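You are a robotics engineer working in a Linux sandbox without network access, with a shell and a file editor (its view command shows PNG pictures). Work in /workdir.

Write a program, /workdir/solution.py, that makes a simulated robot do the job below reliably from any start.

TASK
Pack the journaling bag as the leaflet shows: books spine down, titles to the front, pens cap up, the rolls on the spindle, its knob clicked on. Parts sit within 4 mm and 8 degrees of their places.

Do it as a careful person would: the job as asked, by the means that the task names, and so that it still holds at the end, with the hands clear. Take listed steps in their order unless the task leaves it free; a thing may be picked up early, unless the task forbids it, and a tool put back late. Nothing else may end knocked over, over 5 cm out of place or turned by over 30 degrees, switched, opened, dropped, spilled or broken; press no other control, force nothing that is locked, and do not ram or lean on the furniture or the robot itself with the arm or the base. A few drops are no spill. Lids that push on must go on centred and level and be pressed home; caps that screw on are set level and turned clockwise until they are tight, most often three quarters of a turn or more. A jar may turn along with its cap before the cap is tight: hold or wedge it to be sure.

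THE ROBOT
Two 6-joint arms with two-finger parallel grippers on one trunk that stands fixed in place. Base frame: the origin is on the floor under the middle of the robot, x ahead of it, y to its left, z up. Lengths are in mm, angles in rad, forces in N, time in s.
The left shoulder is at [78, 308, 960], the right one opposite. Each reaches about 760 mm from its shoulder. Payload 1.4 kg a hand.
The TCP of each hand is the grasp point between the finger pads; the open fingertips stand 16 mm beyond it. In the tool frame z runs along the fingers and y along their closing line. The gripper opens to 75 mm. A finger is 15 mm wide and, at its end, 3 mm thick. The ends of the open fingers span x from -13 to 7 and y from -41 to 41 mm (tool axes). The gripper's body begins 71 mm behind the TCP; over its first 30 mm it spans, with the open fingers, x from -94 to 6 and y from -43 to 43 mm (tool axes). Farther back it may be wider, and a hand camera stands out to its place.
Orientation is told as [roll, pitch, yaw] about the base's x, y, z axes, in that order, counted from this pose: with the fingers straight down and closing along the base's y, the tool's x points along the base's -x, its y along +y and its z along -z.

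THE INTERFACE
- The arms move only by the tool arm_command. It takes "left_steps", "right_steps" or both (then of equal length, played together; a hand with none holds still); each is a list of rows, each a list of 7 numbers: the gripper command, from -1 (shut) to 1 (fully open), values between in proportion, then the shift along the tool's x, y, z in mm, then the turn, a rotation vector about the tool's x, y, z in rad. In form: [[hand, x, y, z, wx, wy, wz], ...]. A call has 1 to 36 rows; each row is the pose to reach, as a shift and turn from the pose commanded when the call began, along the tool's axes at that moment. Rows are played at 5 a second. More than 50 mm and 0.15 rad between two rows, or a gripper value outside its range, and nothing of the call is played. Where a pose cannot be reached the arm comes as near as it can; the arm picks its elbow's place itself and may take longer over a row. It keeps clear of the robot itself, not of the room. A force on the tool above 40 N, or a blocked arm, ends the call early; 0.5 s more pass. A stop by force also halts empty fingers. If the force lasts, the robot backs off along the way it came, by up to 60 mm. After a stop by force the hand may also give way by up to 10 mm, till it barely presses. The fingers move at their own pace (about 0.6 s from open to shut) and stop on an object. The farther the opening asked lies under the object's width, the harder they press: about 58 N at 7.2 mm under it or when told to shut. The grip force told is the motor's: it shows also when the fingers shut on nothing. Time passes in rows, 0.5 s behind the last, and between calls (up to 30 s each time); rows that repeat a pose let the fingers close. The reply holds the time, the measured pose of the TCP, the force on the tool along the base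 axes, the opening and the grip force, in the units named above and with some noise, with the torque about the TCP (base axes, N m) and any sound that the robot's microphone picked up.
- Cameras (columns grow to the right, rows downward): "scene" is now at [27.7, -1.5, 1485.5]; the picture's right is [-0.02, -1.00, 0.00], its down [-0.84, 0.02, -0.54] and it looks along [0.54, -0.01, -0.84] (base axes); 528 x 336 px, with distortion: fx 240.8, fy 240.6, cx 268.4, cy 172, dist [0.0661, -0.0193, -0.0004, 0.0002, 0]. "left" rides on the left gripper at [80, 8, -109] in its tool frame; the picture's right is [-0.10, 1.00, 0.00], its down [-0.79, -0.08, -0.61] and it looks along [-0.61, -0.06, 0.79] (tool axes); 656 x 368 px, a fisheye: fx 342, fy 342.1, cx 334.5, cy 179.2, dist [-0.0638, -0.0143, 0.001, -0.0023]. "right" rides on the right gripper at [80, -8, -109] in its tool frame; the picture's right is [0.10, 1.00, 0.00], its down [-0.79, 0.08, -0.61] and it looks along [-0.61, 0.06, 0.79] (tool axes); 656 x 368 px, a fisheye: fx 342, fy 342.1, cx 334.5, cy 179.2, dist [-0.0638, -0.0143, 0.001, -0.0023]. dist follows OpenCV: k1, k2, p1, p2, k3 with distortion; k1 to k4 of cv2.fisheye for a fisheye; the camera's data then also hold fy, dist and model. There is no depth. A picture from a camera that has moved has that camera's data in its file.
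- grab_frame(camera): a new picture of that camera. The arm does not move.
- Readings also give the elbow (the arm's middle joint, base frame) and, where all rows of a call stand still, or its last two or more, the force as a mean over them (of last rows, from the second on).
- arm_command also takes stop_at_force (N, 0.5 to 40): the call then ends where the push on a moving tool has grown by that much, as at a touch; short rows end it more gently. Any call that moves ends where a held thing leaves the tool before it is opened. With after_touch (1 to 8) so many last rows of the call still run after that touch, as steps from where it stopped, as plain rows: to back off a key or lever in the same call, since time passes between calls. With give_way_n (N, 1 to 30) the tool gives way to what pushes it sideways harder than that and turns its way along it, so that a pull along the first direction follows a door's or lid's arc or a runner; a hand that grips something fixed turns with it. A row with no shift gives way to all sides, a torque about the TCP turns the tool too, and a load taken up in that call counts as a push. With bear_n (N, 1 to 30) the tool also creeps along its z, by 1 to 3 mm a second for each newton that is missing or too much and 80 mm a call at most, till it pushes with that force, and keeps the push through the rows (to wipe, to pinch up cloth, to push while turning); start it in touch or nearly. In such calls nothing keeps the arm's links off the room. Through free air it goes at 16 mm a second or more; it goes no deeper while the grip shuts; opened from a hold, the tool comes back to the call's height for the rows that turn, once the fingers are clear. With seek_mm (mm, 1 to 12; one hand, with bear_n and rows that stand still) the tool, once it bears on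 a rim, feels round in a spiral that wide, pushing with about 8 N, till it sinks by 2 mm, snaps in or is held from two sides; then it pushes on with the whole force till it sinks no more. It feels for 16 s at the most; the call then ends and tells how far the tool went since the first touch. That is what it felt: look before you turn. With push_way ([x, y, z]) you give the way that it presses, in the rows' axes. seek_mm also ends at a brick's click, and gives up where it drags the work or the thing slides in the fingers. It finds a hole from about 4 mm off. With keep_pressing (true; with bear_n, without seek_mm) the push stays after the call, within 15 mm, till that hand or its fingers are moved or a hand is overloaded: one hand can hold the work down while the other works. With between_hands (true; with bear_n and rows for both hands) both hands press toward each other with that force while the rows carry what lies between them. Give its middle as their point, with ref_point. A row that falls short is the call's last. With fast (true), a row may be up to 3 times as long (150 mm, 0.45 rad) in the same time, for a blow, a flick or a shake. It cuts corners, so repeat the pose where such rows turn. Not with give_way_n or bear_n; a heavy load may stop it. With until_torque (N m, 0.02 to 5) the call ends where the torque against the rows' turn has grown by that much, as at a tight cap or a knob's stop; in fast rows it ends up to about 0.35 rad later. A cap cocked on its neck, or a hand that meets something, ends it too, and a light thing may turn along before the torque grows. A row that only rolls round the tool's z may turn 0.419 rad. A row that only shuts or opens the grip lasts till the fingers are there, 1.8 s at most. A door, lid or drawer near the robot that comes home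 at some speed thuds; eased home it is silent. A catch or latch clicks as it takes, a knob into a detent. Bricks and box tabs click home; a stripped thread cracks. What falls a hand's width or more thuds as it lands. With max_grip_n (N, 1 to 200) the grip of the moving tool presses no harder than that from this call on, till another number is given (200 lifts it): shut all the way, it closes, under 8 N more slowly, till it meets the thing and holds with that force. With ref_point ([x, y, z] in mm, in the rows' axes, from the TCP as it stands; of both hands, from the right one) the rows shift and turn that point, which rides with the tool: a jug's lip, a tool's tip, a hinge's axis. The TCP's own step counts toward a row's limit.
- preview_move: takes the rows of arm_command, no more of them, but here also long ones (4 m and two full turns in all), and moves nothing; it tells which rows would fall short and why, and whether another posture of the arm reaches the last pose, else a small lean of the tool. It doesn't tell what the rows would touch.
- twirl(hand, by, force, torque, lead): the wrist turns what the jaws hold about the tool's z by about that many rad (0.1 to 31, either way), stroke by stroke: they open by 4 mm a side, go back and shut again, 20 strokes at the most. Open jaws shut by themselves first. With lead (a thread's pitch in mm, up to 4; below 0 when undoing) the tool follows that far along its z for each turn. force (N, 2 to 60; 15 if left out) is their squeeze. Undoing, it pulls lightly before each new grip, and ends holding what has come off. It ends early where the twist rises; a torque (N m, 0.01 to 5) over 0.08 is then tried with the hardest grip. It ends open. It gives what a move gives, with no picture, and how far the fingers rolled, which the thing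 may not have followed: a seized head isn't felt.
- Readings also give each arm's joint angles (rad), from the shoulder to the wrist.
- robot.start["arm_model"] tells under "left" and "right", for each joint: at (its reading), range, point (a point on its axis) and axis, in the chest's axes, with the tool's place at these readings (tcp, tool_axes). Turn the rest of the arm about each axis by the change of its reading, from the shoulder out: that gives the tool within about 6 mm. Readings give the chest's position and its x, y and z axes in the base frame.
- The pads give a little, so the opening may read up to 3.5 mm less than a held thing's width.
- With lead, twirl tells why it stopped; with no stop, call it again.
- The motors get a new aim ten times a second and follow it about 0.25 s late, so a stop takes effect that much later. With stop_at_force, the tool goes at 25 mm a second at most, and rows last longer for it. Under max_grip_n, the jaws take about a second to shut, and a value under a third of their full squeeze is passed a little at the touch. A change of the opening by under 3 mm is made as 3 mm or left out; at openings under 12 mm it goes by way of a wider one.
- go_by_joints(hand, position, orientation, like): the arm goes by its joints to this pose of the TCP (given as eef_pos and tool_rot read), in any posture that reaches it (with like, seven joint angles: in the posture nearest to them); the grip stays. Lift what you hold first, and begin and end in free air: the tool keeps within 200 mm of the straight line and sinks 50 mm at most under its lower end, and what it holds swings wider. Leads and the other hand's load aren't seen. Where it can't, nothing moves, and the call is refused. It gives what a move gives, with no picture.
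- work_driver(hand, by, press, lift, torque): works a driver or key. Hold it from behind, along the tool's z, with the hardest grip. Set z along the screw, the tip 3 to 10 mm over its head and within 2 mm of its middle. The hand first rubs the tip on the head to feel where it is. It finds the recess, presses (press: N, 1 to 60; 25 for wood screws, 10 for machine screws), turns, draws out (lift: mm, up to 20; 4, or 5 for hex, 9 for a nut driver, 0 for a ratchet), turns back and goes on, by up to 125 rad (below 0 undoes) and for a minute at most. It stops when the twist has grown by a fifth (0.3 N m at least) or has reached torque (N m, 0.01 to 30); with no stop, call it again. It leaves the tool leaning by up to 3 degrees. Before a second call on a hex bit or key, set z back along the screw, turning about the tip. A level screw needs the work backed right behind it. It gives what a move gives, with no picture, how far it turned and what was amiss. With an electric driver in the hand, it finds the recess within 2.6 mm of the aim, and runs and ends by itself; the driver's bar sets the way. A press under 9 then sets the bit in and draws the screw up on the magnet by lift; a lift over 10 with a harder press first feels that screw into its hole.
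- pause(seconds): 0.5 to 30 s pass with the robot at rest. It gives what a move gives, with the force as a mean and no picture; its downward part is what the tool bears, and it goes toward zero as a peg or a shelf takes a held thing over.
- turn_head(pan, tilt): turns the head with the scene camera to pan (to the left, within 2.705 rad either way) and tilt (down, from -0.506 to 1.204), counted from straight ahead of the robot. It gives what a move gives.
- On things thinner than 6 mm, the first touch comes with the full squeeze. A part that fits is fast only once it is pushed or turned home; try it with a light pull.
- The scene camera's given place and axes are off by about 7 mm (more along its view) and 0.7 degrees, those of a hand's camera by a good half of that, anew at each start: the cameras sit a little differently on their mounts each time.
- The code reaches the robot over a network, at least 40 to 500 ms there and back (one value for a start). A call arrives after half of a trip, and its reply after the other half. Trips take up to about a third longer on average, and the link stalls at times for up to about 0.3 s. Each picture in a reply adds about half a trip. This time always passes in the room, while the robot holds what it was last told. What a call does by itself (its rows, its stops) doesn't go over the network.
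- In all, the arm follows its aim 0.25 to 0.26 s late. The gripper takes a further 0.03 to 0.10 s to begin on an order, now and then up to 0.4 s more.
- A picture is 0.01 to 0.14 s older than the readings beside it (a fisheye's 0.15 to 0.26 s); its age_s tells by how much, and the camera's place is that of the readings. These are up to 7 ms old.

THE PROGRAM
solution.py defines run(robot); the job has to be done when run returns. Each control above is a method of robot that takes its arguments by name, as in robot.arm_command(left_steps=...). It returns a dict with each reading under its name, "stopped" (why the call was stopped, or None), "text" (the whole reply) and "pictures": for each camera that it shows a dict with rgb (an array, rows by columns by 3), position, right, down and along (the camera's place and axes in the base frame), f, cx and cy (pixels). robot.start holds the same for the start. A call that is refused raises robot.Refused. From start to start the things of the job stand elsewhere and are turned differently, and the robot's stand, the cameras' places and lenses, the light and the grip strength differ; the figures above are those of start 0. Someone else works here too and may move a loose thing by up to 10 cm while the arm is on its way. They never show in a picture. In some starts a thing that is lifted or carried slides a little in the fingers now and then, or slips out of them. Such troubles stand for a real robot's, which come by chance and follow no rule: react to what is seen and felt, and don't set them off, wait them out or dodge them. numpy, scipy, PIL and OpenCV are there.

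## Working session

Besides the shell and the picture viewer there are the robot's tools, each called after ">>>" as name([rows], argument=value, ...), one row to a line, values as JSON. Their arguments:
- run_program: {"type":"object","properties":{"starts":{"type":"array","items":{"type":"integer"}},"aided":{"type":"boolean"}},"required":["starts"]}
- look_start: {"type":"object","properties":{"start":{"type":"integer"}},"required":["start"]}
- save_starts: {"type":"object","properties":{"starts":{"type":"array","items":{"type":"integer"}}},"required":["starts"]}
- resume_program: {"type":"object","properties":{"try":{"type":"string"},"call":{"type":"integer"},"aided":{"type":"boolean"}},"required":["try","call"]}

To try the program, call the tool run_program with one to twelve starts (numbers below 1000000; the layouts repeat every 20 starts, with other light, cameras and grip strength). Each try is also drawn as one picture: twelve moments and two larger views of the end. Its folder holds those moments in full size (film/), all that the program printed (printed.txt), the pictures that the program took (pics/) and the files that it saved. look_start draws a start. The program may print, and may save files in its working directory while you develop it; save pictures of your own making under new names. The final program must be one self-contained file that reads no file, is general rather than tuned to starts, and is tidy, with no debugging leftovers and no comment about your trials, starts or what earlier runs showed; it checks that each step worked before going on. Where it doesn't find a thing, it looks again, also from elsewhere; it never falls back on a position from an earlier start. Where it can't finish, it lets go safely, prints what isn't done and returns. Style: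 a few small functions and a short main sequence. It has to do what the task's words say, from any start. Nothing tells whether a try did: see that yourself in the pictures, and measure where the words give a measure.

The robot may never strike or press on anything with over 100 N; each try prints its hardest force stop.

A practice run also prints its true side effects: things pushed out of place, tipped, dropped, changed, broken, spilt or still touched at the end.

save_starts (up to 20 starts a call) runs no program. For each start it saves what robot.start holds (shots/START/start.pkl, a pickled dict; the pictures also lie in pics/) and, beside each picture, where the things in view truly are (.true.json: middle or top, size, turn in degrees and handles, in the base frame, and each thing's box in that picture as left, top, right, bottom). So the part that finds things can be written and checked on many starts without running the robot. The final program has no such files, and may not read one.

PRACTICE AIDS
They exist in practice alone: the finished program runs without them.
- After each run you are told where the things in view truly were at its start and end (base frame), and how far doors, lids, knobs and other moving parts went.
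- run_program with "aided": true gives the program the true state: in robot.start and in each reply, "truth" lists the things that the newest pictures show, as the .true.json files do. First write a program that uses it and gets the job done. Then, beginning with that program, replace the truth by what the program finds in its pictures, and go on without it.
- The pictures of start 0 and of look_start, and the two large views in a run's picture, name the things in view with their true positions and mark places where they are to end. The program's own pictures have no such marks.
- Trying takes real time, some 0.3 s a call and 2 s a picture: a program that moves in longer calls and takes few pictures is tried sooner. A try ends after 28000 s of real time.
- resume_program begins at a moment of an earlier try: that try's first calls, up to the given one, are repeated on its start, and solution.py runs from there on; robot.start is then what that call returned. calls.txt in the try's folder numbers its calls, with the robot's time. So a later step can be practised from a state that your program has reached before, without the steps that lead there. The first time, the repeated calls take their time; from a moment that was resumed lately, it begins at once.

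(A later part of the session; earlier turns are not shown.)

```bash
cd /workdir; cat src/p4_belief.py src/p5_vision.py
```

```text
# ---------------------------------------------------------------- what is known, and how well

def sigmas(along, up, tip, turn):
    """Standard deviations of a pose: sideways, upward, tipping and turning."""
    return np.array([along, along, up, tip, tip, turn], float)


def covariance(spread):
    """A spread is a row of standard deviations, or a matrix whose columns are such steps."""
    root = np.diag(spread) if np.ndim(spread) == 1 else spread
    return root @ root.T


class Belief:
    """A Kalman filter over the errors of all nodes: arms, cameras and things."""

    def __init__(self):
        self.cov, self.nodes = np.zeros((0, 0)), []

    def enrol(self, node, spread):
        count = len(self.cov)
        self.cov = np.pad(self.cov, (0, len(spread)))
        self.nodes.append(node)
        slots = np.arange(count, count + len(spread))
        self.fade(slots, spread)
        return slots

    def fade(self, slots, spread, keep=0.0):
        """Keep only a share of what is known of some numbers."""
        self.cov[slots] *= keep
        self.cov[:, slots] *= keep
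        self.loosen(slots, np.sqrt(1 - keep ** 2) * np.asarray(spread))

    def loosen(self, slots, spread):
        self.cov[np.ix_(slots, slots)] += covariance(spread)

    def spread_of(self, slope):
        return slope @ self.cov @ slope.T

    def fuse(self, slope, info, pull, final=True):
        """Take in a measurement of `slope @ errors`, given as information matrix and vector.
        One that isn't final only moves the estimates."""
        link = self.cov @ slope.T
        gain = link @ inverse(np.eye(len(info)) + info @ slope @ link)
        if final:
            self.cov -= gain @ info @ link.T
            self.cov = (self.cov + self.cov.T) / 2
        for node in self.nodes:
            node.absorb(gain[node.slots] @ pull)


class Node:
    """A frame with an uncertain pose on its carrier, or in the room where it has none."""

    def __init__(self, belief, local, spread, carrier=None):
        self.belief, self.local, self.carrier = belief, local, carrier
        self.slots = belief.enrol(self, spread)

    @property
    def pose(self):
        return self.local if self.carrier is None else self.carrier.pose @ self.local

    def slope(self):
        """How the pose, in its own axes, depends on the belief's errors."""
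        slope = np.zeros((6, len(self.belief.cov)))
        slope[:, self.slots] = np.eye(6)
        return slope if self.carrier is None else slope + adjoint(inverse(self.local)) @ self.carrier.slope()

    def slope_from(self, other):
        return self.slope() - adjoint(inverse(self.pose) @ other.pose) @ other.slope()

    def absorb(self, step):
        self.local = self.local @ pose_of(step)

    def put(self, local, spread, carrier=None):
        self.local, self.carrier = local, carrier
        self.belief.fade(self.slots, spread)

    def loosen(self, spread):
        self.belief.loosen(self.slots, spread)


class Thing(Node):
    """A node with a shape; its origin lies at its foot, with x along its length and y to its back."""

    def __init__(self, belief, name, shape):
        super().__init__(belief, np.eye(4), np.zeros(6))
        self.name, self.found, self.ever_found = name, False, False
        self.shape = self.free_shape = shape
        self.rest = None        # its carrier and its pose there when it was picked up

    def put(self, local, spread, carrier=None):
        super().put(local, spread, carrier)
        self.found = self.ever_found = True


class ArmModel:
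    """Where a tool truly is for its joint readings. The unknowns are joint offsets, the base's
    place, sag under gravity, play in the first joint and a small rest that changes along the way."""
    WANDER = np.array([0.5, 0.5, 0.5, 0.003, 0.003, 0.003])
    SPREAD = np.r_[[0.035] * 6, 4, 4, 4, 0.02, 0.02, 0.01, [0.015] * 4, 0.002, WANDER]

    def __init__(self, belief, side):
        self.belief, self.side = belief, side
        self.errors = np.zeros(len(self.SPREAD))
        self.errors[16] = -0.0027
        self.slots = belief.enrol(self, self.SPREAD)
        self.joints, self.swing, self.pose = None, 0.0, None

    def true_pose(self, joints, errors=None):
        errors = self.errors if errors is None else errors
        shoulder, elbow, wrist, tool = link_frames(self.side, joints)
        hand = apply(tool, [(-44, 0, -100)])[..., 0, :]
        outward = spin(2, self.side * joints[..., 0])[..., :3, :2]
        out = [np.einsum('...i,...ij->...j', p - arm_base(self.side)[:3, 3], outward)
               for p in (elbow[..., :3, 3], wrist[..., :3, 3], hand)]
        levers = np.stack([out[0][..., 0] + out[2][..., 0], out[2][..., 0] - out[0][..., 0],
                           out[2][..., 0] - out[1][..., 0], out[2][..., 1]], -1) / (700, 400, 200, 200)
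        bent = joints + errors[..., :6]
        bent[..., 1:5] += levers * errors[..., 12:16]
        bent[..., 0] += self.swing * errors[..., 16]
        base = arm_base(self.side)
        return base @ pose_of(errors[..., 6:12]) @ inverse(base) @ forward(self.side, bent) @ pose_of(errors[..., 17:])

    def joints_for(self, pose):
        """The joint readings at which the tool truly has this pose."""
        aim = pose
        for _ in range(4):
            joints = backward(self.side, aim)
            aim = forward(self.side, joints) @ inverse(self.true_pose(joints)) @ pose
        return backward(self.side, aim)

    def read(self, reading):
        joints = backward(self.side, reading)
        if self.joints is not None:
            way = np.linalg.norm(step_of(inverse(forward(self.side, self.joints)) @ reading) * (1, 1, 1, 200, 200, 200))
            keep = np.exp(-max(way - 0.3, 0) / 150)
            self.errors[17:] *= keep
            self.belief.fade(self.slots[17:], self.WANDER, keep)
            self.swing = np.clip(self.swing + (joints[0] - self.joints[0]) / 0.0027, -1, 1)
        self.joints, self.pose = joints, self.true_pose(joints)

    def slope(self):
        nudges = np.diag(self.SPREAD * 1e-3)
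        slope = np.zeros((6, len(self.belief.cov)))
        slope[:, self.slots] = step_of(inverse(self.pose) @ self.true_pose(self.joints, self.errors + nudges)).T / nudges.diagonal()
        return slope

    def absorb(self, step):
        self.errors += step
        self.pose = self.true_pose(self.joints)


# ---------------------------------------------------------------- fitting outlines to pictures

TONE_AXES = np.array([[0.3, 1.8, 0.9], [0.5, -1.8, 0.9], [0.2, 0.0, -1.8]], np.float32)
MODEL_ERROR = np.diag(np.square([0.12, 0.12, 0.25, 0.002, 0.002, 0.001]))
RANDOM = np.random.default_rng(0)


def tone(rgb):
    """Brightness and two colour differences; their contrasts don't depend on exposure or colour cast."""
    return np.log(np.asarray(rgb, np.float32) + 12) @ TONE_AXES


def grid(*ticks):
    return np.stack(np.meshgrid(*ticks), -1).reshape(-1, len(ticks))


def lookup(image, pixels, method=cv2.INTER_LINEAR):
    pixels = pixels.astype(np.float32)
    rows = pixels.reshape(-1, pixels.shape[-2], 2)
    values = [cv2.remap(image, rows[i:i + 30000], None, method, borderMode=cv2.BORDER_REPLICATE)
              for i in range(0, len(rows), 30000)]
    return np.concatenate(values).reshape(pixels.shape[:-1] + image.shape[2:])


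def given_pose(picture):
    pose = shift(*picture['position'])
    pose[:3, :3] = Rotation.from_matrix(np.c_[picture['right'], picture['down'], picture['along']]).as_matrix()
    return pose


@functools.lru_cache(maxsize=5)
def grain_of(view):
    """Which way the edges run at each pixel, be they ever so faint: cosine and sine of twice their angle."""
    down, across = np.gradient(cv2.GaussianBlur(layers_of(view)[1][..., 0], (0, 0), 0.4))
    ways = cv2.GaussianBlur(np.dstack([down ** 2 - across ** 2, -2 * across * down, across ** 2 + down ** 2]), (0, 0), 0.8)
    return ways[..., :2] / (ways[..., 2:] + 0.012 ** 2)


@functools.lru_cache(maxsize=5)
def layers_of(view):
    """A view's colours and tones with the grain smoothed out, and its tones smoothed more."""
    rgb = cv2.GaussianBlur(np.asarray(view.picture['rgb'], np.float32), (0, 0), 0.6)
    return rgb, tone(rgb), cv2.GaussianBlur(tone(view.picture['rgb']), (0, 0), 1.1)


class View:
    """A picture with the pose it was taken from, and the shapes and poses of the hands in it."""
    COARSE = np.array([164, 92])        # the size of its depth map

    def __init__(self, picture, pose, hands):
        self.picture, self.pose, self.hands = picture, pose, hands
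        self.lens, self.fisheye = np.array(picture['dist'], float), picture['model'] == 'fisheye'
        self.focal, self.middle = np.array([picture['f'], picture['fy']]), np.array([picture['cx'], picture['cy']])
        self.size, self.depths = np.array(picture['rgb'].shape[1::-1]), None
        self.shown, self.missed = [], []        # the things that it bears out, and those that it doesn't

    def project(self, points):
        """The pixels of points given in the camera's axes."""
        across, k = np.linalg.norm(points[..., :2], axis=-1, keepdims=True) + 1e-9, self.lens
        angle = np.arctan2(across, points[..., 2:])
        if self.fisheye:
            radius = angle * np.polyval([k[3], k[2], k[1], k[0], 1], np.minimum(angle, 1.2) ** 2)
        else:
            radius = np.tan(np.minimum(angle, 1.2))
            radius = radius * np.polyval([k[4], k[1], k[0], 1], np.minimum(radius, 1.8) ** 2)
        return points[..., :2] / across * radius * self.focal + self.middle

    def rays(self, pixels):
        """The directions in the room that pixels look along."""
        angles = np.linspace(0, 1.05, 50)
        radii = (self.project(np.c_[np.sin(angles), 0 * angles, np.cos(angles)]) - self.middle)[:, 0] / self.focal[0]
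        offsets = (pixels - self.middle) / self.focal
        angle = np.interp(np.linalg.norm(offsets, axis=1), radii, angles)[:, None]
        return np.c_[unit(offsets) * np.sin(angle), np.cos(angle)] @ self.pose[:3, :3].T

    def screen(self, scene):
        """Work out how far the view reaches at and round each pixel before a hand or a shape of the scene is in the way."""
        pixels = (grid(*map(np.arange, self.COARSE)) + 0.5) * self.size / self.COARSE - 0.5
        depth, colour = cast(self.hands + scene, self.pose[:3, 3], self.rays(pixels))
        depth = np.where((colour == TABLE_COLOUR).all(1), FAR, depth) * self.shows(pixels, 2)
        self.depths = cv2.erode(depth.reshape(self.COARSE[::-1]).astype(np.float32), np.ones((3, 3)), borderValue=0)

    def depth_at(self, pixels):
        return lookup(self.depths, (pixels + 0.5) * np.float32(self.COARSE / self.size) - 0.5, cv2.INTER_NEAREST)

    def sharpness(self, points):
        """From 0 to 1: how well the view shows some points of the room."""
        points = apply(inverse(self.pose), points)
        distance, pixels = np.linalg.norm(points, axis=-1), self.project(points)
        return (self.depth_at(pixels) > distance - 10) * self.shows(pixels) * np.minimum(1, 330 / distance) ** 4

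    def shows(self, pixels, border=3):
        inside = ((pixels > border) & (pixels < self.size - 1 - border)).all(-1)
        return inside & (np.linalg.norm((pixels - self.middle) / self.focal, axis=-1) < (0.93 if self.fisheye else 2))


def dot(a, b):
    return np.einsum('...i,...i', a, b)


def agreement(inner, outer, own, expected):
    """From 0 to 1: how much the tones on both sides of an edge show the contrast expected there,
    or the thing's own tone against some other background, or at least some contrast."""
    seen, due = inner - outer, dot(expected, expected)
    power = dot(seen, seen)
    contrast = np.exp(-(power + due - 2 * dot(seen, expected)) / (0.15 + 0.9 * due))
    leeway = 1 / (np.float32([0.7, 0.1, 0.1]) + np.float32([0, 0.25, 0.25]) * dot(own[..., 1:], own[..., 1:])[..., None])
    colour = np.exp(-dot((inner - own) ** 2, leeway)) - np.exp(-dot((outer - own) ** 2, leeway))
    like = np.maximum(np.maximum(contrast, 0.8 * colour), 0.45 * power / (power + 0.05))
    return like * power / (power + 0.003 + 0.03 * np.minimum(due, 1))


class Outline:
    """The edges that a shape should show in a view, with the contrast expected across each."""

    def __init__(self, view, shape, pose, scene, most=500):
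        self.view, self.seen_as = view, inverse(view.pose) @ pose
        eye = inverse(self.seen_as)[:3, 3]
        points, runs = np.swapaxes(shape.contours(eye), 0, 1)
        pixels = self.project(points)
        along = self.project(points + runs) - pixels
        length = np.linalg.norm(along, axis=1) * view.shows(pixels)
        gap = max(2.5, length.sum() / most / 2)
        picked = np.diff(np.floor(np.cumsum(length) / gap), prepend=0) > 0
        points, runs, pixels, along = points[picked], runs[picked], pixels[picked], along[picked]
        normals = unit(along[:, ::-1] * (1, -1))
        aside = unit(np.cross(points - eye, runs))
        aside *= 1.5 / (((self.project(points + aside) - pixels) * normals).sum(1, keepdims=True) + 1e-9)
        sights = apply(pose, np.vstack([points, points + aside, points - aside])) - view.pose[:3, 3]
        depth, colour = cast([(shape, pose), *view.hands, *scene], view.pose[:3, 3], unit(sights))
        depth, tones = depth.reshape(3, -1), tone(colour).reshape(3, -1, 3)
        inward = np.where(depth[1] < depth[2], 1, -1).astype(np.float32)[:, None]
        own, expected = np.where(inward > 0, tones[1], tones[2]), (tones[1] - tones[2]) * inward
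        distance, normals = np.linalg.norm(points - eye, axis=1), normals * inward
        strength = np.linalg.norm(expected, axis=1)
        kept = (depth[0] > distance - 1) & (depth.min(0) > distance - 40) & (strength > 0.08)
        self.points, self.pixels, self.normals, self.expected = points[kept], pixels[kept], normals[kept], expected[kept]
        self.own, self.distance, self.weights = own[kept], distance[kept], np.tanh(strength[kept] / 0.4) * gap / 2.5
        self.length = self.weights.sum() * 2.5
        lens = np.stack([self.project(self.points + 0.1 * axis) - self.pixels for axis in np.eye(3)], -1) / 0.1
        self.slopes = np.concatenate([lens, -lens @ skew(self.points)], -1)     # pixels per step of the pose

    def project(self, points):
        return self.view.project(apply(self.seen_as, points))

    def moved(self, steps):
        return self.pixels.astype(np.float32) + np.tensordot(steps, self.slopes, (1, 2)).astype(np.float32)

    def rate(self, steps):
        """How well the picture bears out each edge after each of some steps of the pose."""
        pixels, aside = self.moved(steps), 1.7 * self.normals.astype(np.float32)
        _, _, soft = layers_of(self.view)
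        return agreement(lookup(soft, pixels + aside), lookup(soft, pixels - aside), self.own, self.expected)

    def match(self, step, reach):
        """How far the picture's edges lie from the outline after a step, and how like it they are."""
        along = np.arange(-reach - 1.5, reach + 1.6, 0.5)
        strips = self.moved(step[None])[0, :, None] + self.normals[:, None] * along[:, None]
        rgb, tones = [lookup(layer, strips) for layer in layers_of(self.view)[:2]]
        like = agreement(tones[:, 6:], tones[:, :-6], self.own[:, None], self.expected[:, None])
        rise = np.linalg.norm(rgb[:, 2:] - rgb[:, :-2], axis=-1)
        before, peak, after = rise[:, 1:-3], rise[:, 2:-2], rise[:, 3:-1]
        like = like * ((peak >= before) & (peak > after))
        best = np.arange(len(like)), (like * np.sqrt(peak) * np.exp(-(along[3:-3] / reach) ** 2)).argmax(1)
        fraction = (before - after)[best] / np.minimum((before + after - 2 * peak)[best], -1e-6)
        return along[3:-3][best[1]] + 0.25 * np.clip(fraction, -1, 1), like[best]


def align(view, shape, pose, spread, scene):
    """The step of the pose, within its covariance, after which the outline fits best."""
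    values, vectors = np.linalg.eigh(spread)
    root, best = vectors * np.sqrt(np.maximum(values, 0)), np.zeros(6)
    for scale in (1.4, 0.5, 0.2, 0.08):
        outline = Outline(view, shape, pose @ pose_of(root @ best), scene, most=200)
        if len(outline.weights) < 8:
            break
        effect = np.einsum('nij,ni->nj', outline.slopes, outline.normals) @ root * scale
        pixels = np.linalg.svd(effect, compute_uv=False) / np.sqrt(len(effect))
        if pixels[0] < 0.6:
            break
        tries = RANDOM.normal(size=(int(min(60 * np.prod(1 + pixels), 6000)), 6)) * scale
        tries[0] = 0
        fit = outline.rate(tries @ root.T) @ outline.weights / outline.weights.sum()
        best = best + tries[(fit - 0.003 * np.square(best + tries).sum(1)).argmax()]
    return root @ best


@dataclass
class Fit:
    """An outline's fit: the step to the pose seen, what the picture tells of that step, the share
    of the outline that was found (if strict, in the direction where it is least), and its length in pixels."""
    step: np.ndarray
    info: np.ndarray
    pull: np.ndarray
    quality: float
    length: float


def fit_outline(view, shape, pose, spread, scene, strict=False):
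    start = align(view, shape, pose, spread, scene)
    outline = Outline(view, shape, pose @ pose_of(start), scene)
    if len(outline.weights) < 8:
        return Fit(start, np.zeros((6, 6)), np.zeros(6), 0.0, 0.0)
    effect, step = np.einsum('nij,ni->nj', outline.slopes, outline.normals), np.zeros(6)
    for reach in (3.0, 2.0, 1.5, 1.5):
        offsets, like = outline.match(step, reach)
        offsets = offsets + effect @ step
        for _ in range(3):
            miss = offsets - effect @ step
            weights = like / (1 + (miss / (0.3 * reach)) ** 2) / 0.6 ** 2
            info = effect.T * weights @ effect
            pull = effect.T * weights @ offsets + info @ start
            step = spread @ np.linalg.solve(np.eye(6) + info @ spread, pull) - start
    like = np.minimum(4 / 3 * like, 0.8) if strict else like
    found = like * np.exp(-miss ** 2 / (0.8 + np.square(0.3 * view.focal[0] / outline.distance))) * outline.weights
    quality, ways = found.sum() / outline.weights.sum(), unit(effect[:, :2])
    if strict:
        quality = eigvalsh(ways.T * found @ ways + 5 * quality * np.eye(2), ways.T * outline.weights @ ways + 5 * np.eye(2))[0]
    # A slim shape's size in the picture tells little of its distance.
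    sight = (inverse(outline.seen_as)[:3, 3] - shape.centre) * max(0.6 / np.median(shape.high - shape.low) - 0.004, 0)
    damping = inverse(np.eye(6) + info @ (MODEL_ERROR + covariance(np.r_[sight, 0, 0, 0][:, None])))
    return Fit(start + step, damping @ info, damping @ pull, quality, outline.length)


class Pattern:
    """Some points of a shape as a view should show them; `points` are in the camera's axes."""
    view = points = gap = None

    def seek(self, reach, fineness):
        """The shift along the table, up to `reach` either way, after which the picture is most like
        the pattern; that likeness, up to 1; and the share of the pattern that is in sight."""
        view = self.view
        pixels = view.project(self.points)
        slopes = np.stack([view.project(self.points + way) - pixels for way in view.pose[:2, :3]])
        count = 2 * reach * np.linalg.norm(slopes[:, 0], axis=1).max() * fineness / self.gap
        shifts = grid(*[np.linspace(-reach, reach, int(count) + 2)] * 2)
        pixels = pixels.astype(np.float32) + np.tensordot(shifts.astype(np.float32), slopes.astype(np.float32), 1)
        in_sight = (view.depth_at(pixels) > np.linalg.norm(self.points, axis=1) - 10).astype(np.float32)
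        like, share = self.likeness(pixels, in_sight), in_sight.mean(1)
        best = (like * np.minimum(share, 0.8)).argmax()
        return shift(*shifts[best]), like[best], share[best]


class Patch(Pattern):
    """The colours of a shape and of the ground round it, which is taken to look like the table."""

    def __init__(self, view, shape, pose):
        self.view, eye = view, view.pose[:3, 3]
        corners = view.project(apply(inverse(view.pose) @ pose, hull(*[solid.corners for solid in shape.solids])))
        rim = cv2.convexHull(corners.astype(np.float32))
        border = 0.2 * np.sqrt(cv2.contourArea(rim)) + 1
        self.gap = border / 2.5
        pixels = grid(*[np.arange(low - border, high + border, self.gap) for low, high in zip(corners.min(0), corners.max(0))])
        rays = view.rays(pixels[[cv2.pointPolygonTest(rim, pixel, True) > -border for pixel in pixels.tolist()]])
        level = shift(z=TABLE_Z - apply(pose, shape.skin[::20])[:, 2].min())
        distance, colour = cast([(shape, level @ pose)], eye + level[:3, 3], rays)
        self.points, self.tones = apply(inverse(view.pose), eye + rays * distance[:, None]), tone(colour)

    def likeness(self, pixels, weights):
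        seen, count = lookup(layers_of(self.view)[2], pixels) * weights[..., None], weights.sum(1) + 1e-3
        own, other = weights @ self.tones, seen.sum(1)
        shared = seen.reshape(len(seen), -1) @ self.tones.ravel() - dot(own, other) / count
        power = weights @ dot(self.tones, self.tones) + dot(seen, seen).sum(1) - (dot(own, own) + dot(other, other)) / count
        return 2 * shared / (power + 1e-3 * count + 1e-3)


class Trace(Pattern):
    """The run of a shape's edges; this finds one that has the table's own colour."""

    def __init__(self, view, shape, pose):
        self.view, self.gap, seen_as = view, 1.6, inverse(view.pose) @ pose
        points, runs = np.swapaxes(shape.contours(inverse(seen_as)[:3, 3])[::2], 0, 1)
        sights = apply(pose, points) - view.pose[:3, 3]
        shown = cast([(shape, pose)], view.pose[:3, 3], unit(sights))[0] > np.linalg.norm(sights, axis=1) - 1
        self.points = apply(seen_as, points[shown])
        x, y = (view.project(apply(seen_as, (points + runs)[shown])) - view.project(self.points)).T
        length = np.hypot(x, y) + 1e-6
        self.ways = np.c_[x * x - y * y, 2 * x * y] / length[:, None] / length.sum()

    def likeness(self, pixels, weights):
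        return dot(dot(lookup(grain_of(self.view), pixels), self.ways), weights)


def search(view, shape, region, stances, cell, within, pattern=Patch):
    """The best pose of a shape on the table for each of its stances and each cell of a region (x from, to,
    y from, to) that lies within some distance of the camera, as a list of score and pose."""
    found = []
    for middle in grid(*[np.arange(low + cell / 2, high + cell / 2, cell) for low, high in (region[:2], region[2:])]):
        sight = apply(inverse(view.pose), [(*middle, TABLE_Z)])
        distance = np.linalg.norm(sight)
        if distance < within and view.shows(view.project(sight), -0.3 * cell * view.focal[0] / distance)[0]:
            for pose in on_table(*middle, 0) @ stances:
                move, like, share = pattern(view, shape, pose).seek(cell / 2, 1)
                found.append((like * min(share, 0.8), move @ pose))
    return found


def best_views(views, shape, pose):
    """The views that show a shape at a pose best, with weights that add up to less than 1."""
    samples = apply(pose, shape.skin[::len(shape.skin) // 30 + 1])
    weights = np.array([view.sharpness(samples).mean() for view in views])
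    best = np.argsort(-weights)[:min(4, np.count_nonzero(weights))]
    return [(views[i], weights[i] / (weights[best].sum() + 0.1)) for i in best]


def appraise(views, shape, pose, scene):
    """From 0 to 1: how well some views bear out a shape near a pose on the table; and the pose seen."""
    total, poses = 0.0, [(0.0, pose)]
    for view, weight in best_views(views, shape, pose):
        seen = Patch(view, shape, pose).seek(10, 2)[0] @ pose
        upright = adjoint(inverse(seen) @ shift(*seen[:3, 3])) * sigmas(2, 1, 0.005, 0.25)
        fit = fit_outline(view, shape, seen, covariance(upright), scene)
        seen = seen @ pose_of(fit.step)
        score = (2 * fit.quality + Patch(view, shape, seen).seek(1, 2)[1]) / 3
        total += weight * score
        poses.append((weight * score ** 3, seen))
    return total, max(poses, key=lambda entry: entry[0])[1]


def retrace(views, shape, pose):
    """From 0 to 1: how well the edges in some views run along a shape's outline near a pose; and the pose seen."""
    seen = [(weight, *Trace(view, shape, pose).seek(10, 1.5)) for view, weight in best_views(views, shape, pose)]
    poses = [(0.0, pose)] + [(weight * like ** 3, move @ pose) for weight, move, like, _ in seen]
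    return sum(weight * like for weight, _, like, _ in seen), max(poses, key=lambda entry: entry[0])[1]
```

```bash
cd /workdir; cat src/p6_arms.py src/p7_paths.py
```

```text
# ---------------------------------------------------------------- driving an arm

JOINT_RANGE = np.array([[-2.5, -1.45, 0.45, -1.41, 0.1, -1.98], [2.9, 2.0, 2.9, 1.41, 3.04, 1.98]])
FRICTION = np.array([4, 15, 9, 7, 6, 6]) / 1000     # how far each joint trails its command
SAG = np.array([10, 20, 15, 30, 30, 15]) / 1000      # the most that it hangs back beyond that
STIFFNESS = np.array([80, 80, 80, 10, 10, 10])       # N m per rad
WIDE_OPEN = 75.0
PAD = 8.0           # the middle of the finger pads lies this far beyond the TCP


class Mishap(Exception):
    """A step did not go as it should; `thing` is the one whose place is in doubt since."""

    def __init__(self, message, thing=None):
        super().__init__(message)
        self.thing = thing


class Missed(Mishap):
    """A thing is not where it was thought to be."""

    def __init__(self, thing):
        super().__init__(f'the {thing.name} is not where it was', thing)


def way_along(poses):
    """The way gone along a row of poses; a turn counts as at the end of a long lever."""
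    steps = step_of(inverse(poses[:-1]) @ poses[1:])
    return np.r_[0, np.cumsum(np.maximum(np.linalg.norm(steps[:, :3], axis=1), 330 * np.linalg.norm(steps[:, 3:], axis=1)))]


class Arm(ArmModel):
    """An arm with its gripper and camera. The joint angles last commanded, `aim`, lead those
    that are meant by the `trail` of friction and by the `sag` that is left."""

    def __init__(self, robot, belief, name):
        super().__init__(belief, 1 if name == 'right' else -1)
        self.robot, self.name, self.parked = robot, name, False
        self.held, self.gripped, self.snapped = None, 0.0, False
        self.note(robot.start)
        self.mount = inverse(forward(self.side, self.joints)) @ given_pose(robot.start['pictures'][name])
        self.camera = Node(belief, self.mount, [2, 2, 4, 0.005, 0.005, 0.005], self)
        self.asked = WIDE_OPEN
        self.relax()
        robot.go_by_joints(hand=name, position=robot.start[name + '_eef_pos'], orientation=robot.start[name + '_tool_rot'],
                           like=robot.start[name + '_joint angles'])       # makes the command known

    @property
    def shape(self):
        return gripper_shape(self.side, round(self.opening, 1))

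    @property
    def meant(self):
        return self.aim - self.trail - self.sag

    @property
    def range(self):
        """The joints' range as they read it; the wrist's stop lies where it truly is."""
        return JOINT_RANGE - np.eye(6)[3] * max(self.errors[3], -0.04)

    @property
    def has_dropped(self):
        gone = self.opening < 0.6 * self.gripped or 'left the tool' in (self.reply['stopped'] or '')
        return gone and self.held is not None and not self.snapped

    def leeway(self, joints):
        return np.minimum(joints - self.range[0], self.range[1] - joints).min(-1)

    def relax(self):
        self.aim, self.trail, self.sag = self.joints, np.zeros(6), np.zeros(6)

    def unload(self):
        self.held.shape = self.held.free_shape
        self.held, self.snapped, self.trail, self.sag = None, False, self.aim - self.joints, np.zeros(6)

    def note(self, reply):
        reading = shift(*reply[self.name + '_eef_pos'])
        reading[:3, :3] = Rotation.from_euler('xyz', reply[self.name + '_tool_rot']).as_matrix()
        self.read(reading @ DOWN)
        self.reply, self.opening = reply, reply[self.name + '_gripper_width']
        self.force = np.array(reply[self.name + '_force'])
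        if self.held and self.held.name == 'knob':
            self.snapped |= any(sound in str(reply.get('heard')) for sound in ('snap', 'click'))

    def play(self, path, **options):
        """Command joint angles row by row. Tells whether all were played."""
        for rows in np.array_split(path, (len(path) + 35) // 36):
            steps = step_of(inverse(forward(self.side, self.aim)) @ forward(self.side, rows))
            steps = np.c_[np.full(len(rows), self.asked / WIDE_OPEN * 2 - 1), steps]
            self.note(self.robot.arm_command(**{self.name + '_steps': steps.tolist()}, **options))
            self.aim = rows[-1]
            if self.reply['stopped']:
                self.relax()
                return False
        return True

    def paced(self, path, pace):
        """Rows along a path of joint angles, `pace` apart, that start and end gently."""
        path = np.vstack([self.meant, path])
        way = way_along(forward(self.side, path)) + 1e-6 * np.arange(len(path))
        count = int(way[-1] / pace) + 3
        speed = np.minimum(np.minimum(np.arange(count), np.arange(count)[::-1]) + 1, 3)
        return np.stack([np.interp(np.cumsum(speed) / speed.sum() * way[-1], way, joint) for joint in path.T], 1)

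    def follow(self, path, pace=32.0, touching=False, drive=0.0):
        """Go along a path of joint angles, with each joint led by as much as it trails, the way it moves or
        is driven. Unless the tool is to touch something, it has to get there, and what it falls short by is learnt."""
        rows, leads = self.paced(np.clip(path, *self.range), pace), []
        for move in np.diff(np.vstack([self.meant, rows]), axis=0):
            self.trail = np.clip(self.trail + 3 * move + drive, -FRICTION, FRICTION)
            leads.append(self.trail + self.sag)
        rows = rows + leads
        played = self.play(np.vstack([rows, rows[-1]]))
        if self.has_dropped:
            raise Mishap(f'the {self.held.name} has slipped out')
        if not played and not self.snapped:
            raise Mishap(f'the {self.name} arm was stopped')
        if not touching:
            if np.linalg.norm((forward(self.side, self.meant) - forward(self.side, self.joints))[:3, 3]) > (32 if self.held else 22):
                raise Mishap(f'the {self.name} arm is held up')
            lag = self.aim - self.joints
            self.trail = np.where(np.abs(self.trail) < FRICTION, np.clip(lag - self.sag, -FRICTION, FRICTION), self.trail)
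            self.sag = np.clip(self.sag + 0.75 * (lag - self.trail - self.sag), -SAG, SAG)
            self.trail = lag - self.sag

    def give(self, joints, point, forces):
        """How far the command has to lead the joints for a point of the tool to push with some forces."""
        spots = apply(forward(self.side, joints[:, None] + 1e-3 * np.eye(7, 6, -1)), [point])[..., 0, :]
        return dot(spots[:, 1:] - spots[:, :1], forces[:, None]) / STIFFNESS

    def set_grip(self, opening, **options):
        self.asked = float(np.clip(opening, 0, WIDE_OPEN))
        self.play(np.tile(self.aim, (3, 1)), **options)

    def photo(self):
        picture = self.robot.grab_frame(camera=self.name)['pictures'][self.name]
        self.read(given_pose(picture) @ inverse(self.mount))
        return picture


# ---------------------------------------------------------------- keeping clear of things

MARGIN = 22.0       # the room kept round the hand on its way
LEANS = np.linspace(0, 1, 30) ** 2


@dataclass
class Block:
    """A box to keep clear of: its frame, its low and high corner, and the radius of its upright edges."""
    pose: np.ndarray
    low: tuple
    high: tuple
    rounding: float = 0.0

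    def room(self, balls):
        middle, half = apply(self.pose, [np.add(self.low, self.high) / 2])[0], np.subtract(self.high, self.low) / 2
        extent = np.abs(self.pose[:3, :3]) @ half + 40
        near = np.flatnonzero(balls[:, 2] - balls[:, 3] < middle[2] + extent[2])
        for axis in (1, 0):
            near = near[np.abs(balls[near, axis] - middle[axis]) - balls[near, 3] < extent[axis]]
        x, y, z = (np.abs((balls[near, :3] - middle) @ self.pose[:3, :3]) - half + (self.rounding, self.rounding, 0)).T
        return near, beyond(beyond(x, y) - self.rounding, z) - balls[near, 3]


TABLE = Block(np.eye(4), (160, -2000, 0), (2000, 2000, TABLE_Z))
TRUNK = [Block(np.eye(4), (-200, -450, 0), (160, 450, 870)), Block(np.eye(4), (-70, -50, 0), (30, 50, 1600), 50),
         *[Block(shift(60, y), (-55, -55, 0), (55, 55, 1000), 55) for y in (-300, 300)]]


def blocks_of(thing):
    """Blocks that hold a thing; the bag's are its deck, walls and spindle."""
    if thing.name == 'leaflet':
        return [Block(thing.pose @ pose, (0, 0, 0), size) for pose, size, _ in LEAFLET]
    bodies = thing.shape.solids[1:-1] if thing.name == 'bag' else [thing.shape]
    return [Block(thing.pose, body.low * (1, 1, 0), body.high, (body.high - body.low)[:2].min() / 2 * body.round) for body in bodies]


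class Clutter:
    """Whatever else stands on the table: the space that no view has shown to be empty."""
    LOW, HIGH, CELL = np.array([240, -800, TABLE_Z + 10]), np.array([900, 800, TABLE_Z + 240]), 10
    TALLEST = 17        # in cells

    def __init__(self):
        self.points = np.stack(np.meshgrid(*map(np.arange, self.LOW, self.HIGH, [self.CELL] * 3), indexing='ij'), -1)
        self.seen, self.empty = np.zeros((2, *self.points.shape[:3]), np.int16)
        self.vacant = np.zeros(self.points.shape[:2], bool)
        self.update([])

    def carve(self, view):
        """Count as empty what lies before a known thing or the bare table; clutter is paler or less red than that."""
        points = apply(inverse(view.pose), self.points.reshape(len(self.points), -1, 3))
        pixels, tones = view.project(points), layers_of(view)[2]
        depth = view.depth_at(pixels)
        seen = (depth + 15 > np.linalg.norm(points, axis=-1)) & view.shows(pixels)
        table = lookup(tones, pixels)[:, ::self.seen.shape[2]][(seen & (depth == FAR))[:, ::self.seen.shape[2]]]
        if len(table) < 300:
            return
        paler, redder, yellower = np.moveaxis(tones - np.median(table, 0), -1, 0)
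        bare = cv2.erode(np.uint8((redder + yellower > -0.3 + 0.6 * np.maximum(paler - 0.3, 0)) & (redder < 0.7)), np.ones((5, 5)))
        self.seen += seen.reshape(self.seen.shape)
        self.empty += (seen & ((depth < FAR) | (lookup(bare, pixels) > 0))).reshape(self.seen.shape)

    def update(self, blocks):
        """Work out how far it is to the clutter from everywhere; the blocks of known things are no part of it."""
        ground = np.pad(self.points[:, :, :1], ((0, 0), (0, 0), (0, 0), (0, 1)))
        self.vacant |= clearance(ground, blocks) < 22
        solid = (self.empty < 2) & (3 * self.empty <= self.seen)
        heights = np.cumprod(ndimage.uniform_filter(solid.astype(np.float32), 3) > 0.4, -1).sum(-1) * ~self.vacant
        heights = ndimage.grey_opening(ndimage.grey_closing(np.minimum(heights, self.TALLEST), 3), 3)
        free = np.arange(solid.shape[2]) >= heights[..., None]
        self.distances = ndimage.distance_transform_edt(free) * self.CELL - self.CELL / 2 if not free.all() else FAR * free

    def room(self, balls):
        inside = np.clip(balls[:, :3], self.LOW, self.HIGH)
        distance = ndimage.map_coordinates(self.distances, (inside - self.LOW).T / self.CELL, order=1, mode='nearest')
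        return slice(None), distance + np.linalg.norm(balls[:, :3] - inside, axis=1) - balls[:, 3]


def clearance(balls, obstacles):
    """The least room between sets of balls (x, y, z, radius) and obstacles; more than 40 mm counts as 40."""
    flat = balls.reshape(-1, 4).astype(np.float32)
    room = np.full(len(flat), 40.0)
    for obstacle in obstacles:
        near, left = obstacle.room(flat)
        room[near] = np.minimum(room[near], left)
    return room.reshape(balls.shape[:-1]).min(-1, initial=40.0)


def beyond(a, b):
    """The distance from a corner, given those from its two faces."""
    return np.hypot(np.maximum(a, 0), np.maximum(b, 0)) + np.minimum(np.maximum(a, b), 0)


@functools.cache
def hand_balls(side, opening):
    """Balls that fill the fingers, the palm, the wrist and the camera, in the tool's axes."""
    balls = []
    for z in (14.5, 10, 4, -2, -9, -17, -26, -37, -50):
        far, inner, outer = [np.interp(-z, [-cut[0] for cut in FINGER], [cut[k] for cut in FINGER]) for k in (1, 2, 3)]
        radius = (outer - inner) / 2
        balls += [(x, way * (opening / 2 + inner + radius), z, radius) for way in (-1, 1)
                  for x in np.linspace(far + radius, 6 - radius, int((6 - far) / (2 * radius + 3)) + 2)]
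    balls += [(x, y, -83, 20) for x in (-76, -44, -12) for y in (-30, 0, 30)]
    balls += [(-44, 0, -125, 40), (-44, 0, -170, 45), (80, -8 * side, -115, 26), (40, 0, -130, 20)]
    return np.array(balls)


def carried(poses, balls):
    return np.concatenate([apply(poses, balls[:, :3]), np.broadcast_to(balls[:, 3:], poses.shape[:-2] + (len(balls), 1))], -1)


def arm_balls(arm, joints, opening, load=None):
    """Balls that fill the forearm, the hand and what it holds, for each set of joint angles."""
    _, elbow, wrist, _ = link_frames(arm.side, joints)
    hand = hand_balls(arm.side, round(opening))
    if load is not None:
        skin = load.shape.skin[::len(load.shape.skin) // 150 + 1]
        hand = np.vstack([hand, np.c_[apply(load.local, skin), np.zeros(len(skin))]])
    return np.concatenate([carried(arm.true_pose(joints), hand), carried(wrist, np.array([(0, 0, 0, 50), (0, 0, -50, 50)])),
                           carried(elbow, np.array([(x, 0, 60, 50) for x in (120, 180)]))], -2)


def reach_for(arm, poses, pivot, leans):
    """Joint angles for tool poses, and how far each had to lean. Where the reach runs out, the tool
    leans outward about a pivot that rides with it, by the first of the leans that will do."""
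    pivots = np.einsum('...ij,...j', poses[..., :3, :3], pivot) + poses[..., :3, 3]
    outward = shift(*pivots.T) @ spin(2, np.arctan2(*(pivots - arm_base(arm.side)[:3, 3]).T[1::-1]))
    joints, leant = np.full((len(poses), 6), 9.0), np.zeros(len(poses))
    for lean in leans:
        short = np.flatnonzero(arm.leeway(joints) < 0)
        if len(short):
            tried = arm.joints_for(outward[short] @ spin(1, -lean) @ inverse(outward[short]) @ poses[short])
            better = arm.leeway(tried) > arm.leeway(joints[short]) - 1e-9
            joints[short[better]], leant[short[better]] = tried[better], lean
    return joints, leant


def column(arm, pose, heights):
    """Joint angles for the tool at some heights above a pose; it leans about the foot of what it holds."""
    pivot = (0, 0, PAD) if arm.held is None else arm.held.local[:3, 3]
    joints, _ = reach_for(arm, shift(z=np.array(heights, float)) @ pose, pivot, LEANS)
    return np.clip(joints, *arm.range)


def route(arm, goal, obstacles):
    """A path of joint angles up as far as needed, across, and down toward a tool pose for as long
    as there is room all round."""
    heights = np.arange(0, 300, 10.0)
    ends = [column(arm, pose, heights) for pose in (arm.true_pose(arm.meant), goal)]
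    rooms = [clearance(arm_balls(arm, end, arm.asked, arm.held), obstacles) for end in ends]
    free = [np.flatnonzero(room >= min(MARGIN, room.max())) for room in rooms]
    best = -np.inf, None
    for up, down in sorted(itertools.product(*[np.r_[levels[::3], levels[-1]] for levels in free]), key=sum):
        across = np.linspace(ends[0][up], ends[1][down], int(np.abs(ends[0][up] - ends[1][down]).max() / 0.04) + 2)
        room = clearance(arm_balls(arm, across, arm.asked, arm.held), obstacles).min()
        if room > best[0]:
            best = room, np.vstack([ends[0][:up], across, ends[1][free[1][0]:down][::-1]])
        if room >= MARGIN:
            break
    return best[1]


def vantage(arm, target, close, obstacles, used=()):
    """A tool pose whose camera sees a target clear of the fingers, from above or, for a close
    look, at a slant; if possible from elsewhere than in the views used."""
    distance, best_slant = (230, 0.5) if close else (320, 0.0)
    slant, way, roll, stretch = grid(np.radians([0, 12, 24, 36, 48, 60]), np.radians(np.arange(0, 360, 30)),
                                     np.radians(np.arange(0, 360, 24)), [1, 1.2, 1.45]).T
    sights = shift(*target) @ spin(2, way) @ spin(1, slant) @ spin(2, roll) @ DOWN @ shift(z=-distance * stretch)
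    poses = sights @ spin(1, 0.3) @ shift(*-arm.mount[:3, 3])
    joints = arm.joints_for(poses)
    able = np.flatnonzero(arm.leeway(joints) > 0.03)
    if not len(able):
        return None
    eyes, joints = sights[able, :3, 3], joints[able]
    lines = np.pad(np.linspace(target, eyes, 30, axis=1)[:, 3:], ((0, 0), (0, 0), (0, 1)))
    costs = 4 * (1 - np.cos(slant[able] - best_slant)) + 0.1 * joints[:, 5] ** 2 + 3 * (stretch[able] - 1)
    costs += np.maximum(MARGIN + 5 - clearance(arm_balls(arm, joints, WIDE_OPEN), obstacles), 0)
    costs += 2.5 * (clearance(lines, obstacles[2:]) < 3) + RANDOM.uniform(0, 0.3, len(costs))
    for view in used:
        costs += 2 * np.exp(-np.square(eyes - view.pose[:3, 3]).sum(1) / 110 ** 2)
    return poses[able[costs.argmin()]] if costs.min() < 12 else None


# ---------------------------------------------------------------- choosing how to hold a part

@dataclass
class Grips:
    """Ways to hold a part: the tool's poses in the part's axes, the widths gripped, and how awkward each is."""
    poses: np.ndarray
    widths: np.ndarray
    costs: np.ndarray


@functools.cache
def grips_for(shape):
    poses, widths, costs = [], [], []
    height, skin = shape.high[2], shape.skin[::len(shape.skin) // 600 + 1]
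    depths = [depth for depth in (9, 14, 22, 35, 50) if depth < height - 25] or [4]
    for turn, depth in itertools.product(spin(2, np.arange(1 if shape.round else 4) * np.pi / 2), depths):
        (length, width, _), (_, upper, _) = [np.ptp(apply(inverse(turn), shape.edges[shape.edges[:, 0, 2] > height - depth - below, 0]), axis=0)
                                             for below in (9, 0)]
        for aside, tilt in itertools.product(np.unique(np.linspace(-1, 1, 5) * (length > 60) * (length / 2 - 14)),
                                             np.radians(np.arange(-90, 91, 7.5)) if width < min(45, upper + 2) else ()):
            pose = turn @ shift(aside, 0, height - depth) @ spin(1, tilt) @ DOWN @ shift(z=-PAD)
            x, _, z = apply(inverse(pose), skin).T
            if ((z < -55) & (x > -102) & (x < 14)).any() or (np.hypot(x - 80, z + 115) < 34).any():
                continue
            foot = apply(inverse(pose), [(0, 0, 0)])[0]
            unseen = length < 60 and (80 - foot[0]) / (109 + foot[2]) < 0.17
            poses.append(pose), widths.append(width)
            costs.append(1.5 * tilt ** 2 + (aside / 55) ** 2 + 0.4 * (depth < 14) + (height - depth) / 100 + 1.5 * unseen + 0.5 * (width > 1.2 * length))
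    return Grips(np.array(poses), np.array(widths), np.array(costs))


def rate_holds(arm, grips, poses, obstacles, depth, slack, gaps=None):
    """For each grip: what it costs to hold a part at the best of some poses, `depth` down in a hole,
    with the fingers `slack` wider; that pose; and the gap by which the hand has to stay above it.
    With gaps the part is set down, without it is picked up."""
    table, clutter, *others = obstacles
    tools = (poses[None] @ grips.poses[:, None]).reshape(-1, 4, 4)
    feet, widths = np.repeat(inverse(grips.poses)[:, :3, 3], len(poses), 0), np.repeat(grips.widths.round(), len(poses))
    leans = np.array([0, 0.025, 0.05, 0.075]) * (3 if gaps is None and depth == 0 else 1)
    pivots, gaps = (np.array([0, 0, PAD]), [0]) if gaps is None else (feet, gaps)
    above, _ = reach_for(arm, shift(z=depth + 10.0) @ tools, feet, [0, leans[-1] + 0.04])
    costs = np.full((len(tools), len(gaps)), np.inf)
    for k, gap in enumerate(gaps):
        joints, lean = reach_for(arm, shift(z=gap) @ tools, pivots, leans)
        for width in np.unique(widths):
            able = (arm.leeway(joints) >= 0) & (arm.leeway(above) >= 0) & (widths == width)
            if able.any():
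                balls = arm_balls(arm, joints[able], width + slack)
                over = clearance(balls, [table])
                room = np.minimum(clearance(balls, others), np.where(over > 0, 40, over))
                costs[able, k] = (np.exp((4 - room) / 3) + 30 * (room < 0) + gap / 12 + 2.5 * lean[able] / leans[-1]
                                  + np.exp(-arm.leeway(joints[able]) / 0.08)
                                  + np.minimum(np.exp((12 - clearance(balls, [clutter])) / 6), 15))
    costs = costs.reshape(len(grips.poses), -1)
    return costs.min(1), poses[costs.argmin(1) // len(gaps)], np.array(gaps)[costs.argmin(1) % len(gaps)]
```

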